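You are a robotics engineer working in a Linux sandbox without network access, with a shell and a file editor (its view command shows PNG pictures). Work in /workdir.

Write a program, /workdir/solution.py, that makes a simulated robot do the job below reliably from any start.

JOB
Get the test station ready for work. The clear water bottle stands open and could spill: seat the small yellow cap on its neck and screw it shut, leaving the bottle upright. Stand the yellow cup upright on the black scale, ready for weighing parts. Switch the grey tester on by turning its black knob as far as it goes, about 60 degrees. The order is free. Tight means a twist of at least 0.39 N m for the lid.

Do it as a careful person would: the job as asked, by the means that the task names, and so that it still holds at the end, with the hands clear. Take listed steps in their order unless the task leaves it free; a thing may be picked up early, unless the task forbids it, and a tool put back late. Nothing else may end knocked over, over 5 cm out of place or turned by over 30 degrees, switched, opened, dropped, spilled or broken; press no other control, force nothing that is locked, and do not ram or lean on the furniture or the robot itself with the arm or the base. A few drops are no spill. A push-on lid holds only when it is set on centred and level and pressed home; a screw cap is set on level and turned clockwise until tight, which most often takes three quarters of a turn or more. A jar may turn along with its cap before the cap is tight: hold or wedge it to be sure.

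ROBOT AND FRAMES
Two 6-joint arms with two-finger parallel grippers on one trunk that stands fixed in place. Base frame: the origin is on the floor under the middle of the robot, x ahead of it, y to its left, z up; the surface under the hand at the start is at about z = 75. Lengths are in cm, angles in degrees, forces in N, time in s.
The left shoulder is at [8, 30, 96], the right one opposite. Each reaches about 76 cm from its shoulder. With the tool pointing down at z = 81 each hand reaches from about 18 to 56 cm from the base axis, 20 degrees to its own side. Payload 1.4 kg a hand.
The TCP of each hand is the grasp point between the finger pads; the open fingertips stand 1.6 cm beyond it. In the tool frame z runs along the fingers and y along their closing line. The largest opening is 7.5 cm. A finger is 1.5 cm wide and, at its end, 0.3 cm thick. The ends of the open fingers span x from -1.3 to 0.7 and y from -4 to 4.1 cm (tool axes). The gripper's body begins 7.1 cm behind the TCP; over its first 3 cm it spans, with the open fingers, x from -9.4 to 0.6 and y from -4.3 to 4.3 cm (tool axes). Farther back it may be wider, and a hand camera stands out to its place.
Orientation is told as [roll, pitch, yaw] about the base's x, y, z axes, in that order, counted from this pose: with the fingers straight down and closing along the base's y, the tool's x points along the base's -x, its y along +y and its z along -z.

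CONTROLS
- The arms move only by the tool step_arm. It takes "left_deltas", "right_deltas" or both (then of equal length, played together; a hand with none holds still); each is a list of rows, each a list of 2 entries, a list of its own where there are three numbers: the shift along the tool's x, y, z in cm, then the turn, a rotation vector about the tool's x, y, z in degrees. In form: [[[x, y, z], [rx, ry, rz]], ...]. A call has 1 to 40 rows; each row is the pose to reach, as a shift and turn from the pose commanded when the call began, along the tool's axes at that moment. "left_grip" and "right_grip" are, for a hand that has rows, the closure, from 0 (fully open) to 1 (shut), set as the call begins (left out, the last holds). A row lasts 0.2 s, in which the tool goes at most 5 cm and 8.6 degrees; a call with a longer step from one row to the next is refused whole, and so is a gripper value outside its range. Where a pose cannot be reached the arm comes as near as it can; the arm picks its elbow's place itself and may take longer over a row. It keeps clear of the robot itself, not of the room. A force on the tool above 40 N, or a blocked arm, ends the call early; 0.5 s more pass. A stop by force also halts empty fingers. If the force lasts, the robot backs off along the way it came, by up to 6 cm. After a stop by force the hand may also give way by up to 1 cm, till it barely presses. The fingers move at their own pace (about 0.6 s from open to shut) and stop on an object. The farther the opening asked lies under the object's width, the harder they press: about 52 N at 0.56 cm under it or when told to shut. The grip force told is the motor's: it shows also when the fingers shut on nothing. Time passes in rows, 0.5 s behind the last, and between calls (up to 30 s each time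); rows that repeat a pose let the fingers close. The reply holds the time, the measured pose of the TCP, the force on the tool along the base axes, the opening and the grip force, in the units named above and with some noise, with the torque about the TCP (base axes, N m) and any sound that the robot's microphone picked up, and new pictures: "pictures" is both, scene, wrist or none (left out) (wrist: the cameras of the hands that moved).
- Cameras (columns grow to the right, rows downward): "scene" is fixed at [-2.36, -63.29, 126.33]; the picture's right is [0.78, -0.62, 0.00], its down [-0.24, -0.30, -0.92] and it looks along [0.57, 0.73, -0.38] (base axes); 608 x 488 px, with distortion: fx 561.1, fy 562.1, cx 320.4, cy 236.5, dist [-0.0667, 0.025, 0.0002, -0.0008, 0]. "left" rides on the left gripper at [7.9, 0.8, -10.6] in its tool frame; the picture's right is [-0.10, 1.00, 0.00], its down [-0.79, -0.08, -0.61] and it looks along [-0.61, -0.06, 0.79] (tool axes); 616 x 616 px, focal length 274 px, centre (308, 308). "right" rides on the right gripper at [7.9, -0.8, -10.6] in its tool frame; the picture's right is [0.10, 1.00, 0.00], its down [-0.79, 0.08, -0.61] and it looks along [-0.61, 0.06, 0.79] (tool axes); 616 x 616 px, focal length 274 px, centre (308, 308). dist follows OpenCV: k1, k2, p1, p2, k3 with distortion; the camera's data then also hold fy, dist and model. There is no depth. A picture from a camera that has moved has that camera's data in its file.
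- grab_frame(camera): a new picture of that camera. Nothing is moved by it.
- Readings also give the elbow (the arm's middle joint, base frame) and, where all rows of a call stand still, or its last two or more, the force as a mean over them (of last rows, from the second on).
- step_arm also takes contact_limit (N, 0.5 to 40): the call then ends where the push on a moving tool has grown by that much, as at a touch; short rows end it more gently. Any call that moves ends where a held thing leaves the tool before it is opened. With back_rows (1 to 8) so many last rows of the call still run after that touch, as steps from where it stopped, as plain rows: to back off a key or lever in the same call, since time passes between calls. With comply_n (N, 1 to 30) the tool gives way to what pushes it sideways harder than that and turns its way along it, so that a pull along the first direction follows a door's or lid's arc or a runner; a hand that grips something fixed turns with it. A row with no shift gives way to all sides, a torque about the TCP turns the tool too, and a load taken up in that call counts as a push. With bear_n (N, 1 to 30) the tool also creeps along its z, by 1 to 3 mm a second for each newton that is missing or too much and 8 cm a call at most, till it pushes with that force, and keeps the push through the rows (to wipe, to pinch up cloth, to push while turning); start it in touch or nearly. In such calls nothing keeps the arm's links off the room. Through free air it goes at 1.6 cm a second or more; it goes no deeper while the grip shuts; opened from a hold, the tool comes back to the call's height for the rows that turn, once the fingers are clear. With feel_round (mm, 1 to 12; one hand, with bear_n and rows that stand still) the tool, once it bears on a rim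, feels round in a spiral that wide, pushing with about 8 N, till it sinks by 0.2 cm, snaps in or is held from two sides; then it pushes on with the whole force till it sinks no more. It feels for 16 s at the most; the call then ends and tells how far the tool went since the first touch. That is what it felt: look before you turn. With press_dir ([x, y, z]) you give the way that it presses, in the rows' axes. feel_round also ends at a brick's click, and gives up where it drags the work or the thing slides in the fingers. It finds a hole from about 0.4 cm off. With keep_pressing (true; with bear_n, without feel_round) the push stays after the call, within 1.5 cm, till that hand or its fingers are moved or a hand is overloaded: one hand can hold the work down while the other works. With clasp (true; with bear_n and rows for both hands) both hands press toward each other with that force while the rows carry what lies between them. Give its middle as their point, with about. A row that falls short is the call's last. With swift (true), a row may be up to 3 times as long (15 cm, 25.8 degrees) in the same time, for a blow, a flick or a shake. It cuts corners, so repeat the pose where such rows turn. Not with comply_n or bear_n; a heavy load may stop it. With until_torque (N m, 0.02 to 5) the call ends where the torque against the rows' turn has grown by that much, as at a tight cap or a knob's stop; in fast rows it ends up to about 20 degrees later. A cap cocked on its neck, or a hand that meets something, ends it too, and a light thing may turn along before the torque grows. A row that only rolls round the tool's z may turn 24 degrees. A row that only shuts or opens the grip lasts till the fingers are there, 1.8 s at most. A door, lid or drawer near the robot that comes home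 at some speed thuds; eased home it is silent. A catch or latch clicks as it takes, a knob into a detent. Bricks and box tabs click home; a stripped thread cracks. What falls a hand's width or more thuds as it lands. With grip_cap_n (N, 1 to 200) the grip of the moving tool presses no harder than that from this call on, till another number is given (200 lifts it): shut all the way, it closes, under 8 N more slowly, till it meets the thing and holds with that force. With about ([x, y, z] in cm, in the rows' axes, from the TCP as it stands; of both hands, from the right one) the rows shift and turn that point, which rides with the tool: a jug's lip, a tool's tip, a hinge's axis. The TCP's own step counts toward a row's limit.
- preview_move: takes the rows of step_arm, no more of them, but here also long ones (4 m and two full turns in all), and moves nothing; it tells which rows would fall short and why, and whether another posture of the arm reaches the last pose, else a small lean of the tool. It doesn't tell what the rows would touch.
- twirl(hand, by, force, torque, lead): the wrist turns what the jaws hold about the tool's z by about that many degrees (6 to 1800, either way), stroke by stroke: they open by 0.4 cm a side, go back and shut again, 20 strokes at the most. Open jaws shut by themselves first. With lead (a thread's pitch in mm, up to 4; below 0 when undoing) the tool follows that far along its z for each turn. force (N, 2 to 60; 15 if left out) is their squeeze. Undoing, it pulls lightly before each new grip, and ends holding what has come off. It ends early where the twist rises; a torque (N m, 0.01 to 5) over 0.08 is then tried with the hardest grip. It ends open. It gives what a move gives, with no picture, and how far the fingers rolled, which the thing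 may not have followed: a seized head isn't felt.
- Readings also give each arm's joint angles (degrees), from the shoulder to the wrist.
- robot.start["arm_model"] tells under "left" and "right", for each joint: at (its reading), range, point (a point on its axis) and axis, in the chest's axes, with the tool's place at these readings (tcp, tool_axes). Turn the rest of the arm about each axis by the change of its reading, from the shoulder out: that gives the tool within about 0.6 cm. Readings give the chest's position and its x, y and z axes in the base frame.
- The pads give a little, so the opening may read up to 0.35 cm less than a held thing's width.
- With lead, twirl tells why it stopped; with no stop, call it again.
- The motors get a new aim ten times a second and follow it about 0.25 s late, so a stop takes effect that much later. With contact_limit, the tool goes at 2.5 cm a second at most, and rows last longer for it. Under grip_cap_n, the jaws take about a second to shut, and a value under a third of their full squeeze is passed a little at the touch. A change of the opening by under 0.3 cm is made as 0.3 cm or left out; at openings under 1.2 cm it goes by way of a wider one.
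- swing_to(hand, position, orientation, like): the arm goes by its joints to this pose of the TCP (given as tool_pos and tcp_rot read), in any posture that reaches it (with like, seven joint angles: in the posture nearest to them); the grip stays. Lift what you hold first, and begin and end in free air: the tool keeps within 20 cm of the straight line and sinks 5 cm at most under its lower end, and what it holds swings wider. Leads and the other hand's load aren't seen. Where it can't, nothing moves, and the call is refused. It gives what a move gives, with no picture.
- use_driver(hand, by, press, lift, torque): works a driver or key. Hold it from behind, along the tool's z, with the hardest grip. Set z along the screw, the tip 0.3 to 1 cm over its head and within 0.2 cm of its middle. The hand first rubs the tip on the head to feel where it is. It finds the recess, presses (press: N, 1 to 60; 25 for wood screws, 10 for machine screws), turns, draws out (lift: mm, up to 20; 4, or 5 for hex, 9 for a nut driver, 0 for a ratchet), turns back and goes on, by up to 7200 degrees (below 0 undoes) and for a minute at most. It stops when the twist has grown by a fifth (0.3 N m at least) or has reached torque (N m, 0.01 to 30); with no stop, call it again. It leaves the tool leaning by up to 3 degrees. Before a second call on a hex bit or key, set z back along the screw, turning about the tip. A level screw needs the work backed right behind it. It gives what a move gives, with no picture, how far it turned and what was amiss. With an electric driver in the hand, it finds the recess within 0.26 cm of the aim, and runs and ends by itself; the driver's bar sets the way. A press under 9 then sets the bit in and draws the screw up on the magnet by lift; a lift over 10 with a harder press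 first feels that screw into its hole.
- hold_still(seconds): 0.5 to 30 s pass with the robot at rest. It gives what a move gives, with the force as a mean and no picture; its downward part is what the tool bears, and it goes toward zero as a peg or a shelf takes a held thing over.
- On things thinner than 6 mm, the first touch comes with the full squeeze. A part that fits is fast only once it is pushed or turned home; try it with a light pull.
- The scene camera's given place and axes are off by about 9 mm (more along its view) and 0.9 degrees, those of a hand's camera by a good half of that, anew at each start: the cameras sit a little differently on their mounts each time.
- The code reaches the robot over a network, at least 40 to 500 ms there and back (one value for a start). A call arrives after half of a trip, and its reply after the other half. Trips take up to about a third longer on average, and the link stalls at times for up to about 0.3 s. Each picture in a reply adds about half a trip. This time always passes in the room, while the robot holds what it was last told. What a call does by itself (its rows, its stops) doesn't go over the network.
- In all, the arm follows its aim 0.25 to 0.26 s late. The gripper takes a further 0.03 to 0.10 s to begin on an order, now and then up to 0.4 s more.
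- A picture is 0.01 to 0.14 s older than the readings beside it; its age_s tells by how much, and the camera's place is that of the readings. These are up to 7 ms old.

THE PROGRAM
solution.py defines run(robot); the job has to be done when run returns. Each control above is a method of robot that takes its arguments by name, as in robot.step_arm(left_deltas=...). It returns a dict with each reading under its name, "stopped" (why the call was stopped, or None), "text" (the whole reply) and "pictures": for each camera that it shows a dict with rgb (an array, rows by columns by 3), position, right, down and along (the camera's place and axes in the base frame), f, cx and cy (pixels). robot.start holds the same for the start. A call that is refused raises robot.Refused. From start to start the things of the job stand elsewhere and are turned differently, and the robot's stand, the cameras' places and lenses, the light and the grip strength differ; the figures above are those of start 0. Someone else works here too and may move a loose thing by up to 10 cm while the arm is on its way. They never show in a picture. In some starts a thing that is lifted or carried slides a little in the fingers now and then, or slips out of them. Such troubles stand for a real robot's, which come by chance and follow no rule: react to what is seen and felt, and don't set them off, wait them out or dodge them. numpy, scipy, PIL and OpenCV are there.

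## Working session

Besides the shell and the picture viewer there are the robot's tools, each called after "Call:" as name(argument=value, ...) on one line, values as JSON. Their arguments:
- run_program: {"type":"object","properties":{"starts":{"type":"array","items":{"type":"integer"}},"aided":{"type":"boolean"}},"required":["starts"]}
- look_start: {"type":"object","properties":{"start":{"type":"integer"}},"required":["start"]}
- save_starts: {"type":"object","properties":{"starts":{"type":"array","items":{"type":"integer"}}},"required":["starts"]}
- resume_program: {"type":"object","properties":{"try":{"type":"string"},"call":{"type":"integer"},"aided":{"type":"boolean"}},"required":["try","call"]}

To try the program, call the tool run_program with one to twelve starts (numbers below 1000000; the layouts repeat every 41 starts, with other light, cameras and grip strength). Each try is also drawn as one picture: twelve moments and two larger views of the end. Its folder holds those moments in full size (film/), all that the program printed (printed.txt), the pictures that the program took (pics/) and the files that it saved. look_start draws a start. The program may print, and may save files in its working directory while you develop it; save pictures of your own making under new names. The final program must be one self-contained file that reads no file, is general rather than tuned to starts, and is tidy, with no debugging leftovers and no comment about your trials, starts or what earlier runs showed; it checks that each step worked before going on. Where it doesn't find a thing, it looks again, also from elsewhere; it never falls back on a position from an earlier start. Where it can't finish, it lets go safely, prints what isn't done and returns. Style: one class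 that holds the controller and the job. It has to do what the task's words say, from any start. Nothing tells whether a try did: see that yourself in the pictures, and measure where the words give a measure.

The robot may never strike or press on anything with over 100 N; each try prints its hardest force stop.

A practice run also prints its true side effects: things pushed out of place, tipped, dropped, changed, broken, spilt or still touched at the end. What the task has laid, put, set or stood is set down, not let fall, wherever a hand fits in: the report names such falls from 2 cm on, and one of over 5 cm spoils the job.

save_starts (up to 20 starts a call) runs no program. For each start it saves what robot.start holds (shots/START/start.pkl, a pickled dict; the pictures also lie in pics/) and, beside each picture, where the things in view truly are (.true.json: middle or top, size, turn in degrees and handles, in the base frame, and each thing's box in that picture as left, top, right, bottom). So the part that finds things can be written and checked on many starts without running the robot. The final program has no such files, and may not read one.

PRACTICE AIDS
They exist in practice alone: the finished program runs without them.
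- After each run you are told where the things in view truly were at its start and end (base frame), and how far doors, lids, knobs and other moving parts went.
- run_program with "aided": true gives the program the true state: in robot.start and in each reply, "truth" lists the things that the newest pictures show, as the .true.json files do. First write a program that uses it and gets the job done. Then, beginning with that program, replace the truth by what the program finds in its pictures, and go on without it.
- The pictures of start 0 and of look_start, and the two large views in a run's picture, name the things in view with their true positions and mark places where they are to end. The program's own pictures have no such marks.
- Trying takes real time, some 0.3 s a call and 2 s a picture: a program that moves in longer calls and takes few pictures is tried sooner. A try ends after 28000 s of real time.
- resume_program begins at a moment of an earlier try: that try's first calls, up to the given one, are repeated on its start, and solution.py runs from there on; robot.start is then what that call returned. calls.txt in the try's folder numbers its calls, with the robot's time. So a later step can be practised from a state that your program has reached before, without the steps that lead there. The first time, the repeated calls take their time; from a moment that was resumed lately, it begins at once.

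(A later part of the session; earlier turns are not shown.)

```bash
cd /workdir; cat dev/grip_model.py; cat dev/ba2.py; cat dev/common.py; cat dev/errfit.py; cat dev/ba.py
```

```text
import pickle,cv2,numpy as np,sys,glob
sys.path.insert(0,'/workdir/dev')
from kin import *
from scipy.optimize import least_squares
from scipy.ndimage import map_coordinates
np.set_printoptions(precision=2,suppress=True,linewidth=200)
C0=np.array([8.0,0.8,-10.63]); M0=np.array([[-0.097,0.995,0.0],[-0.787,-0.077,-0.612],[-0.609,-0.060,0.791]]).T
u,_,vt=np.linalg.svd(M0);M0=u@vt
SEG=[((463,170),(459,635),1,-3.75),((430,117),(362,210),0,.7),((355,218),(100,468),0,.7),((95,475),(62,533),0,.7),((68,550),(250,732),1,-6.),
((885,125),(942,503),1,3.75),((910,77),(982,160),0,.7),((992,170),(1235,348),0,.7),((1270,385),(1388,545),0,.7),((1388,564),(1228,745),1,6.),
((745,521),(935,510),0,.7),((703,548),(708,628),0,.7),((465,640),(700,631),0,-1.),((295,895),(440,993),1,-4.),((1130,872),(1012,997),1,4.),
((435,106),(445,106),0,.7),((890,68),(901,68),0,.7)]
def back(px,ax,val):
    p=np.array([90+(px[0]-1)/3,250+(px[1]-1)/3]); d=M0@np.r_[(p-307.5)/274.5,1]; return C0+d*(val-C0[ax])/d[ax]
S=np.array([[back(a,k,v),back(b,k,v)] for a,b,k,v in SEG])
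def proj(P,x):
    d=(P-C0-x[3:])@(rv(x[:3])@M0); return d[...,:2]/d[...,2:]*274.5+307.5
def grads(ims):
    J=0
    for im in ims:
        l=cv2.GaussianBlur(np.log(im.astype(np.float32)+12),(0,0),.8)
        gx=cv2.Sobel(l,-1,1,0)/8;gy=cv2.Sobel(l,-1,0,1)/8
        j=np.dstack([(gx*gx).sum(2),(gx*gy).sum(2),(gy*gy).sum(2)])
        J=J+j/(np.sqrt(j[...,0]+j[...,2]+1e-9)[...,None]*(.06+np.sqrt(j[...,0]+j[...,2]))[...,None])
    return J/len(ims)
def resp(J,px,n):
    v=[map_coordinates(J[...,k],[px[...,1],px[...,0]],order=1) for k in range(3)]
    return v[0]*n[...,0]**2+2*v[1]*n[...,0]*n[...,1]+v[2]*n[...,1]**2
NS=[8]*15+[2,2]
SI=np.concatenate([[i]*n for i,n in enumerate(NS)]);ST=np.concatenate([(np.arange(n)+.5)/n for n in NS])
def pts(S): return S[SI,0]+ST[:,None]*(S[SI,1]-S[SI,0])
def normals(S,x):
    t=(proj(S[:,1],x)-proj(S[:,0],x))[SI];t/=np.linalg.norm(t,axis=1)[:,None];return t[:,::-1]*[1,-1]
def fit(J,S):
    P=pts(S);x=np.zeros(6);n=normals(S,x)
    g=np.stack(np.meshgrid(*[np.arange(-1.2,1.21,.12)]*3),-1).reshape(-1,3)
    d=(P[None]-C0-g[:,None])@M0;px=d[...,:2]/d[...,2:]*274.5+307.5
    sc=resp(cv2.GaussianBlur(J,(0,0),2),px,n[None]).mean(1);x[3:]=g[sc.argmax()]
    for w in (7,5,3,2):
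        px=proj(P,x);n=normals(S,x);o=np.arange(-w,w+.1,.25)
        r=resp(J,px[:,None]+o[None,:,None]*n[:,None],n[:,None])
        top=r.max(1,keepdims=True);k=r.argmax(1); wt=np.maximum(r-.75*top,0)*(abs(o[None]-o[k][:,None])<2);off=(wt*o).sum(1)/(wt.sum(1)+1e-9)
        tg=px+off[:,None]*n;ok=top[:,0]>.2
        f=lambda x:np.r_[((proj(P,x)-tg)*n).sum(1)*ok,x[:3]/1.,x[3:]/1.]
        x=least_squares(f,x,loss='cauchy',f_scale=w/5).x
    e=f(x)[:-6];return x,tg,n,ok&(abs(e)<1.5),e
if __name__=='__main__':
    sets=[]
    for s in glob.glob('/workdir/shots/*'):
        d=pickle.load(open(s+'/start.pkl','rb'))
        sets+=[[d['pictures']['left']['rgb']],[d['pictures']['right']['rgb'][:,::-1]]]
    Js=[grads(i) for i in sets]
    for it in range(4):
        F=[fit(J,S) for J in Js]; good=[f for f in F if f[3].mean()>.55]
        print('fits',len(good),np.mean([f[3].mean() for f in good]),np.median([np.median(abs(f[4][f[3]])) for f in good]))
        X=np.array([f[0] for f in good]);TG=np.array([f[1] for f in good]);N=np.array([f[2] for f in good]);OK=np.array([f[3] for f in good]);S0=S.copy()
        ray=(S0-C0)/np.linalg.norm(S0-C0,axis=2,keepdims=True);tan=(S0[:,1]-S0[:,0]);tan/=np.linalg.norm(tan,axis=1,keepdims=True)
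        def res(z):
            s=z[:S.size].reshape(S.shape);x=z[S.size:].reshape(-1,6)
            d=np.einsum('npi,nij->npj',pts(s)[None]-C0-x[:,None,3:],Rot.from_rotvec(x[:,:3],degrees=True).as_matrix()@M0)
            e=((d[...,:2]/d[...,2:]*274.5+307.5-TG)*N).sum(2)*OK
            return np.r_[e.ravel(),(x/[1,1,1,1,1,1]).ravel()*.6,x.mean(0)*10,((s-S0)*tan[:,None]).sum(2).ravel()*30,(s-S0).ravel()*.5,(s[0,:,1]+s[5,:,1].mean())*0,np.array([s[5,:,1].mean()+s[0,:,1].mean()])*0]
        z=least_squares(res,np.r_[S.ravel(),X.ravel()],loss='soft_l1',f_scale=.5,max_nfev=8).x
        S=z[:S.size].reshape(S.shape);X=z[S.size:].reshape(-1,6)
        print(X.mean(0),X.std(0),abs(X).max(0))
    print(S.reshape(-1,6)); np.save('/workdir/dev/gripS.npy',S)
import pickle,cv2,numpy as np,sys
sys.path.insert(0,'/workdir/dev')
from kin import *
import ba, grip_model as gm
from scipy.optimize import least_squares
from scipy.ndimage import map_coordinates
np.set_printoptions(precision=2,suppress=True,linewidth=200)
SG=gm.C0+(np.load('/workdir/dev/gripS.npy')-gm.C0)*1.035
def mount(V,h):
    ims=[v['im'] if h=='left' else v['im'][:,::-1] for v in V if v['h']==h]
    x,tg,n,ok,e=gm.fit(gm.grads(ims),SG)
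    C=gm.C0+x[3:];M=rv(x[:3])@gm.M0
    if h=='right': F=np.diag([1,-1,1.]);C=F@C;M=F@M@np.diag([-1,1,1.])
    print('mount',h,x,ok.mean()); return C,M
PAR=dict(pf=-6.3,pb=-1.9,a0=-2.1,a1=3.4,b0=4.3,b1=9.9,pz=.7,y0=-3.2,y1=11.,z0=.8,z1=7.2,px=0.,kr=1.2,lx0=-9.6,lx1=-6.6,ly0=-2.7,ly1=2.7,tx=12.,tz=7.5,ty0=-3.5,ty1=11.3)
def seg(a,b,n): 
    a=np.array(a,float);b=np.array(b,float);t=np.linspace(.12,.88,n)[:,None];return np.stack([a+t*(b-a),a+(t+.01)*(b-a)],1)
def quad(P,n): return np.vstack([seg(P[i],P[(i+1)%4],n) for i in range(4)])
def model(p,T):
    k=T['tester power knob'];a=np.array(k['axis']);a/=np.linalg.norm(a);B=np.array([a,[-a[1],a[0],0],[0,0,1]]).T;o=np.array(k['pivot'])*[1,1,0]+[0,0,75]
    out=[]
    for y0,y1 in((p['a0'],p['a1']),(p['b0'],p['b1'])): out.append((o+quad([(p['pf'],y0,p['pz']),(p['pb'],y0,p['pz']),(p['pb'],y1,p['pz']),(p['pf'],y1,p['pz'])],5)@B.T,0))
    out.append((o+quad([(p['px'],p['y0'],p['z0']),(p['px'],p['y0'],p['z1']),(p['px'],p['y1'],p['z1']),(p['px'],p['y1'],p['z0'])],8)@B.T,2))
    t=np.radians(np.r_[np.linspace(-25,25,5),np.linspace(155,205,5),np.linspace(215,250,3),np.linspace(100,140,3)])[:,None]+[0,-.01]
    out.append((o+np.stack([t*0-.15,p['kr']*np.cos(t),4+p['kr']*np.sin(t)],-1)@B.T,3))
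    o2=np.array(T['bench scale']['centre'])+[0,0,.9]
    out.append((o2+quad([(p['lx0'],p['ly0'],0),(p['lx1'],p['ly0'],0),(p['lx1'],p['ly1'],0),(p['lx0'],p['ly1'],0)],4)@B.T,1))
    c=T['batch card'];out.append((np.array(c['centre'])+[0,0,.02]+quad([(-6.35,-3.8,0),(6.35,-3.8,0),(6.35,3.8,0),(-6.35,3.8,0)],5)@rv([0,0,c['yaw']]).T,1))
    return np.vstack([a for a,b in out]),np.concatenate([[b]*len(a) for a,b in out]),np.concatenate([[i]*len(a) for i,(a,b) in enumerate(out)])
def chans(im):
    f=cv2.GaussianBlur(im.astype('f4'),(0,0),.6);l=f.sum(2)/3
    return [(f[...,:2].min(2)-f[...,2])/100,l/100,(f[...,0]-f[...,2])/50+l/200,l/100]
def pr(v,P,x):
    D=rv(x[:3]);d=(P-(v['pt']+x[3:]+D@(v['Ct']-v['pt'])))@(D@v['Mt']);return d[...,:2]/np.maximum(d[...,2:],.1)*274.5+307.5
def measure(v,P,ch,w):
    px=pr(v,P,v['x']);t=px[:,1]-px[:,0];t/=np.linalg.norm(t,axis=1)[:,None]+1e-9;n=t[:,::-1]*[1,-1];px=px[:,0]
    o=np.arange(-w-1,w+1.1,.25);q=px[:,None]+o[None,:,None]*n[:,None];prof=np.zeros(q.shape[:2])
    for c in range(4): prof[ch==c]=map_coordinates(v['ch'][c],[q[ch==c,:,1],q[ch==c,:,0]],order=1)
    r=(prof[:,8:]-prof[:,:-8]);o=o[4:-4]
    r=np.where(ch[:,None]==2,r*np.sign((v['Ct']-P[:,0]).mean(0)@v['ax'])*-1,r);r=np.where(ch[:,None]==3,abs(r),r)
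    r=np.maximum(r*SGN,0) if 0 else np.where(ch[:,None]==3,r,np.maximum(SGN*r,0))
    top=r.max(1,keepdims=True);k=r.argmax(1);wt=np.maximum(r-.7*top,0)*(abs(o[None]-o[k][:,None])<2);off=(wt*o).sum(1)/(wt.sum(1)+1e-9)
    ip=px.round().astype(int).clip(0,615)
    ok=(top[:,0]>.15)&(px.min(1)>3)&(px.max(1)<612)&(ba.handmask()[ip[:,1],ip[:,0]]>0 if not v.get('close') else True)&(abs(off)<w-.3)
    if (v['Ct']-P[ch==2,0].mean(0))@v['ax']>-8: ok&=ch<2
    v['tg']=px+off[:,None]*n;v['n']=n;v['ok']=ok
SGN=1
def err(v,P,x): return ((pr(v,P[:,0],x)-v['tg'])*v['n']).sum(1)*v['ok']
def prep(run,tags):
    V,log=ba.load(run,tags);T={}
    for l in log:
        for t in l[3] or []: T.setdefault(t['name'],t)
    mt={h:mount(V,h) for h in set(v['h'] for v in V)}
    for v in V:
        v['T']=T;v['ax']=np.array(T['tester power knob']['axis']);v['mt']=mt[v['h']];v['ch']=chans(v['im']);v['x']=np.zeros(6)
        v['Ct']=v['p']+v['R']@v['mt'][0];v['Mt']=v['R']@v['mt'][1];v['pt']=v['p']
    return V
def coarse(v,P,ch):
    px=pr(v,P,np.zeros(6));t=px[:,1]-px[:,0];t/=np.linalg.norm(t,axis=1)[:,None]+1e-9;n=t[:,::-1]*[1,-1]
    use=(ch<2)&(px[:,0].min(1)>0)&(px[:,0].max(1)<616);rng=np.random.default_rng(0);best=np.zeros(6)
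    for sg,bl in((1,4),(.5,3),(.25,2),(.1,1.2)):
        G=[cv2.GaussianBlur(c,(0,0),bl) for c in v['ch'][:2]];X=best+rng.normal(size=(5000,6))*[3,3,3,.6,.6,.6]*sg;X[0]=best
        D=Rot.from_rotvec(X[:,:3],degrees=True).as_matrix();d=np.einsum('npi,nij->npj',P[None,use,0]-(v['pt']+X[:,3:]+D@(v['Ct']-v['pt']))[:,None],D@v['Mt']);q=d[...,:2]/d[...,2:]*274.5+307.5
        sc=0
        for c in(0,1):
            m=ch[use]==c;a=q[:,m]+n[use][m]*bl;b=q[:,m]-n[use][m]*bl
            sc=sc+np.clip(SGN*(map_coordinates(G[c],[a[...,1],a[...,0]],order=0)-map_coordinates(G[c],[b[...,1],b[...,0]],order=0)),-1,.5).sum(1)
        best=X[sc.argmax()]
    v['x']=best
def draw(v,P):
    im=cv2.resize(v['im'][...,::-1],None,fx=2,fy=2)
    for q,o in zip(pr(v,P[:,0],v['x']),v['ok']): cv2.circle(im,tuple((2*q+.5).round().astype(int).clip(-9,2000)),2,(0,0,255) if o else (255,0,0),-1)
    return im
if __name__=='__main__':
    V=prep('runs/006_start10',('jgo',))[:6]
    for v in V: v['close']=1
    V+=prep('runs/007_start2',('cal',))+prep('runs/007_start19',('cal',))
    for v in V:
        P,ch,g=model(PAR,v['T']);coarse(v,P,ch)
    names=list(PAR);p0=np.array([PAR[k] for k in names]);p=p0.copy()
    for w in (10,8,6,5,4,3,2,2):
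        for v in V:
            P,ch,g=model(dict(zip(names,p)),v['T']);measure(v,P,ch,w*(1 if v.get('close') else .7)+.5)
        def res(z):
            pp=dict(zip(names,z[:len(p)]));X=z[len(p):].reshape(-1,6);c={}
            for v in V:
                if id(v['T']) not in c: c[id(v['T'])]=model(pp,v['T'])[0]
            return np.concatenate([err(v,c[id(v['T'])],x) for v,x in zip(V,X)]+[(z[:len(p)]-p0)*1,(X*[.05,.05,.05,.3,.3,.3]).ravel()])
        import scipy.sparse as sp
        N=len(P);Sp=sp.vstack([sp.hstack([np.ones((N*len(V),len(p))),sp.kron(sp.eye(len(V)),np.ones((N,6)))]),sp.eye(len(p)+6*len(V))])
        from scipy.optimize._numdiff import approx_derivative,group_columns
        z=np.r_[p,np.ravel([v['x'] for v in V])];Sp=Sp.tocsc();gr=group_columns(Sp)
        for it in range(6):
            e=res(z);J=approx_derivative(res,z,method='2-point',abs_step=1e-5,sparsity=(Sp,gr));W=1/(1+(e/(w/5))**2);W[N*len(V):]=1
            z=z-np.linalg.solve((J.T@sp.diags(W)@J).toarray(),J.T@(W*e))
        p=z[:len(p)]
        for v,x in zip(V,z[len(p):].reshape(-1,6)): v['x']=x
    print({k:round(float(a),2) for k,a in zip(names,p)})
    for v in V:
        P,ch,g=model(dict(zip(names,p)),v['T']);e=err(v,P,v['x']);good=v['ok']&(abs(e)<1)
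        v['cnt']=np.bincount(g[good],minlength=6);print(v['h'][0],v['q'].round(0),'rot',v['x'][:3],'shift',v['x'][3:],v['cnt'],np.median(abs(e[v['ok']])).round(2) if v['ok'].any() else 0);v['dr']=draw(v,P)
    cv2.imwrite('pics/m1.png',cv2.resize(np.vstack([np.hstack([V[i]['dr'] for i in r]) for r in ((1,4),(10,23))]),None,fx=.6,fy=.6,interpolation=cv2.INTER_AREA))
    pickle.dump([{k:a for k,a in v.items() if k not in('ch','dr')} for v in V],open('dev/ba2.pkl','wb'))
import pickle,json,glob,os,numpy as np,cv2
def truth(s):
    D={}
    for c in ('scene','left','right'):
        for x in json.load(open(f'/workdir/shots/{s}/pics/000_{c}.true.json'))['things']: D.setdefault(x['name'],x)
    return D
def starts(): return sorted(int(os.path.basename(p)) for p in glob.glob('/workdir/shots/*'))
def start(s): return pickle.load(open(f'/workdir/shots/{s}/start.pkl','rb'))
import pickle,numpy as np,sys
sys.path.insert(0,'/workdir/dev')
from kin import *
from scipy.optimize import least_squares
np.set_printoptions(precision=2,suppress=True,linewidth=200)
V=pickle.load(open('dev/ba2.pkl','rb'))
G=[V[:6],V[6:13],V[13:25],V[25:32],V[32:]]
def torque(h,q):
    def U(q):
        p,R,(s,e,j,w)=fk(h,q); return 1.3*(s[2]+e[2])/2+1.0*(e[2]+j[2])/2+.45*j[2]+.45*w[2]+.7*(w+R@[0.5,0,8])[2]
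    return np.array([-(U(q+np.eye(6)[i]*.01)-U(q))/np.radians(.01)*.0981 for i in range(6)])
for v in V:
    v['q']=ik(v['h'],v['p'],v['R']) if ik(v['h'],v['p'],v['R']) is not None else v['q']; v['tau']=torque(v['h'],v['q'])
    p,R=v['p']+v['x'][3:],rv(v['x'][:3])@v['R']
    dq=least_squares(lambda d:np.r_[fk(v['h'],v['q']+d)[0]-p,torv(fk(v['h'],v['q']+d)[1]@R.T)],np.zeros(6)).x; v['dq']=dq
for g in G:
    g=[v for v in g if v['cnt'][:3].sum()>50]
    def res(z):
        o=[]
        for v in g:
            p,R,_=fk(v['h'],v['q']+z[:6]); o.append(np.r_[(p-v['p']-v['x'][3:])*3,torv(R@(rv(v['x'][:3])@v['R']).T)])
        return np.ravel(o)
    z=least_squares(res,np.zeros(6)).x; print('offsets',z); 
    for v,e in zip(g,res(z).reshape(-1,6)): print('  ',v['q'].round(0),'res',e[:3]/3,e[3:],'dq',v['dq'],'tau',v['tau'][1:])
print('=========')
def run(name,sig):
    sig=np.array(sig,float);on=sig>0;print(name)
    for g in G:
        g=[v for v in g if v['cnt'][:3].sum()>50 and v['cnt'][4]+v.get('close',0)>0] if 0 else [v for v in g if v['cnt'][:3].sum()>50]
        def res(y):
            z=np.zeros(len(sig));z[on]=y;o=[]
            for v in g:
                p,R,_=fk(v['h'],v['q']+z[:6]+np.r_[0,z[18:21]*(v['tau'][1:4]-[10,5.6,.7]),0,0]); p=p+R@z[6:9];R=R@rv(z[9:12]);b=np.array([6,30*SIDE[v['h']],96]);p=b+rv(z[15:18])@(p-b)+z[12:15];R=rv(z[15:18])@R
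                o.append(np.r_[(p-v['p']-v['x'][3:])*3,torv(R@(rv(v['x'][:3])@v['R']).T)])
            return np.r_[np.ravel(o),y/sig[on]*.2]
        y=least_squares(res,np.zeros(on.sum())).x;e=res(y)[:-len(y)].reshape(-1,6);print('  ',len(g),'pos %.2f rot %.2f'%(np.sqrt((e[:,:3]**2).mean())/3,np.sqrt((e[:,3:]**2).mean())),y)
Z=[0]*3
run('joint',[3]*6+Z*5)
run('joint+toolT',[3]*6+[1]*3+Z*4)
run('joint+toolTR',[3]*6+[1]*3+[3]*3+Z*3)
run('joint+baseT',[3]*6+Z*2+[1]*3+Z*2)
run('joint+flex',[3]*6+Z*4+[.5,.5,3])
run('joint+baseT+flex',[3]*6+Z*2+[1]*3+Z+[.5,.5,3])
run('all',[3]*6+[1]*3+[3]*3+[1]*3+[1]*3+[.5,.5,3])
import pickle,cv2,numpy as np,sys
sys.path.insert(0,'/workdir/dev')
from kin import *
from scipy.optimize import least_squares
from scipy.sparse import lil_matrix
from scipy.sparse.csgraph import connected_components
import scipy.sparse as sp
np.set_printoptions(precision=2,suppress=True,linewidth=200)
def handmask():
    m=np.full((616,616),255,np.uint8)
    cv2.fillPoly(m,[np.array([(90,430),(215,255),(262,255),(262,400),(365,400),(365,245),(410,245),(580,410),(560,480),(500,560),(450,616),(190,616)])],0)
    return m
def load(run,tags=('cal',)):
    log=pickle.load(open(run+'/log.pkl','rb')); V=[]
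    for tag,r,pics,tr,cmd in log:
        if tag in tags and pics:
            for h in ('left','right'):
                if h in pics:
                    c=pics[h]; V.append(dict(h=h,im=c['rgb'],C=np.array(c['position']),M=np.array([c['right'],c['down'],c['along']]).T,f=c['f'],p=np.array(r[h+'_tool_pos']),R=rpy2R(r[h+'_tcp_rot']),q=canon(h,r[h+'_joint angles']),F=r[h+'_ft_force']))
    return V,log
def ortho(v,res=8.):
    X0,Y0,W,H=20,-65,int(80*res),int(120*res)
    A=np.array([[1/res,0,X0-v['C'][0]],[0,1/res,Y0-v['C'][1]],[0,0,75-v['C'][2]]])
    K=np.array([[v['f'],0,307.5],[0,v['f'],307.5],[0,0,1]])
    Hm=K@v['M'].T@A
    g=cv2.warpPerspective(v['im'],Hm,(W,H),flags=cv2.WARP_INVERSE_MAP|cv2.INTER_CUBIC)
    m=cv2.warpPerspective(handmask(),Hm,(W,H),flags=cv2.WARP_INVERSE_MAP|cv2.INTER_NEAREST)
    yy,xx=np.mgrid[:H,:W]; m[(Hm[2,0]*xx+Hm[2,1]*yy+Hm[2,2])<1]=0
    return g,cv2.erode(m,np.ones((9,9))),Hm
def solve(V,anch):
    sift=cv2.SIFT_create(1500,contrastThreshold=0.012)
    for v in V:
        g,m,Hm=ortho(v); g=(255*(cv2.cvtColor(g,cv2.COLOR_RGB2GRAY)/255.)**.6).astype(np.uint8)
        k,d=sift.detectAndCompute(g,m); o=np.array([x.pt for x in k],np.float32)
        v['o']=o/8.; v['k']=cv2.perspectiveTransform(o[None],Hm)[0]; v['d']=d
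    bf=cv2.BFMatcher(); prs=[]
    for i in range(len(V)):
        for j in range(i):
            mask=(np.linalg.norm(V[i]['o'][:,None]-V[j]['o'][None],axis=2)<12).astype(np.uint8)
            ms=[m[0] for m in bf.knnMatch(V[i]['d'],V[j]['d'],2,mask) if len(m)==2 and m[0].distance<.75*m[1].distance]
            if len(ms)<12: continue
            a=np.array([m.queryIdx for m in ms]);b=np.array([m.trainIdx for m in ms])
            Hh,inl=cv2.findHomography(V[i]['o'][a],V[j]['o'][b],cv2.RANSAC,.2)
            if Hh is None or inl.sum()<12: continue
            s=inl.ravel()>0; prs.append((i,j,V[i]['k'][a[s]][:60],V[j]['k'][b[s]][:60]))
    I=np.concatenate([[p[0]]*len(p[2]) for p in prs]);J=np.concatenate([[p[1]]*len(p[2]) for p in prs])
    A=np.vstack([p[2] for p in prs]);B=np.vstack([p[3] for p in prs])
    ra=np.c_[(A-307.5)/274.5,np.ones(len(A))];rb=np.c_[(B-307.5)/274.5,np.ones(len(A))]
    M0=np.array([v['M'] for v in V]);C0=np.array([v['C'] for v in V]);P0=np.array([v['p'] for v in V])
    def poses(x):
        x=x.reshape(-1,6);D=Rot.from_rotvec(x[:,:3],degrees=True).as_matrix()
        return D@M0,P0+x[:,3:]+np.einsum('nij,nj->ni',D,C0-P0)
    def res(x):
        M,C=poses(x)
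        da=np.einsum('nij,nj->ni',M[I],ra);db=np.einsum('nij,nj->ni',M[J],rb)
        ta=(75-C[I,2])/da[:,2];tb=(75-C[J,2])/db[:,2]
        e=((C[I]+ta[:,None]*da)-(C[J]+tb[:,None]*db))[:,:2]/(np.hypot(ta,tb)/274.5)[:,None]
        out=[e.ravel(),x*np.tile([.02,.02,.02,.1,.1,.1],len(V))]
        for i,P,px in anch:
            d=M[i].T@(P-C[i]); out.append(2*(d[:2]/d[2]*274.5+307.5-px))
        return np.concatenate(out)
    s=least_squares(res,np.zeros(6*len(V)),loss='soft_l1',f_scale=1.,max_nfev=60)
    s=least_squares(res,s.x,loss='cauchy',f_scale=.7,max_nfev=30)
    e=res(s.x); print('pairs',len(prs),'n',len(I),'med',np.median(abs(e[:2*len(I)])),'anch',np.round(np.median(abs(e[2*len(I)+6*len(V):])),2),len(anch))
    M,C=poses(s.x)
    for n,(v,x) in enumerate(zip(V,s.x.reshape(-1,6))):
        v['x']=x;v['Mt']=M[n];v['Ct']=C[n];v['n']=int((I==n).sum()+(J==n).sum())
    return V
def anchors(V,log):
    T={}
    for l in log:
        for t in l[3] or []: T.setdefault(t['name'],t)
    out=[]
    for i,v in enumerate(V):
        hsv=cv2.cvtColor(v['im'],cv2.COLOR_RGB2HSV)
        for P,m,rad in ((np.array(T['lid']['centre'])+[0,0,.05],cv2.inRange(hsv,(15,110,70),(35,255,255)),1.7),(np.array(T['batch card']['centre'])+[0,0,.05],None,0)):
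            d=v['M'].T@(P-v['C'])
            if d[2]<5: continue
            px=d[:2]/d[2]*274.5+307.5
            if m is None:
                m=cv2.inRange(hsv,(0,0,170),(180,50,255)); m=cv2.morphologyEx(m,cv2.MORPH_CLOSE,np.ones((5,5)))
            for c in cv2.findContours(m,cv2.RETR_EXTERNAL,cv2.CHAIN_APPROX_NONE)[0]:
                c=c[:,0]; 
                if len(c)<15 or np.linalg.norm(c.mean(0)-px)>45 or c.min()<2 or c.max()>613 or (handmask()[c[:,1],c[:,0]]==0).any(): continue
                r=np.c_[(c-307.5)/274.5,np.ones(len(c))]@v['M'].T; w=(v['C']+r*((P[2]-v['C'][2])/r[:,2])[:,None])[:,:2].astype(np.float32)
                mo=cv2.moments(cv2.convexHull(w)); 
                if not ((rad and 6<mo['m00']<18) or (not rad and 75<mo['m00']<120)): continue
                d=v['M'].T@(np.array([mo['m10']/mo['m00'],mo['m01']/mo['m00'],P[2]])-v['C'])
                out.append((i,P,d[:2]/d[2]*274.5+307.5))
    return out
if __name__=='__main__':
    for run in sys.argv[1:]:
        V,log=load(run,('cal',)); an=anchors(V,log); print([(a[0],a[1][0]) for a in an]); solve(V,an)
        for v in V: print(v['h'][0],v['q'].round(0),'rot base',v['x'][:3],'tool',v['R'].T@v['x'][:3],'shift',v['x'][3:],'tool',v['R'].T@v['x'][3:],v['n'])
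        pickle.dump(V,open(run+'/ba.pkl','wb'))
```

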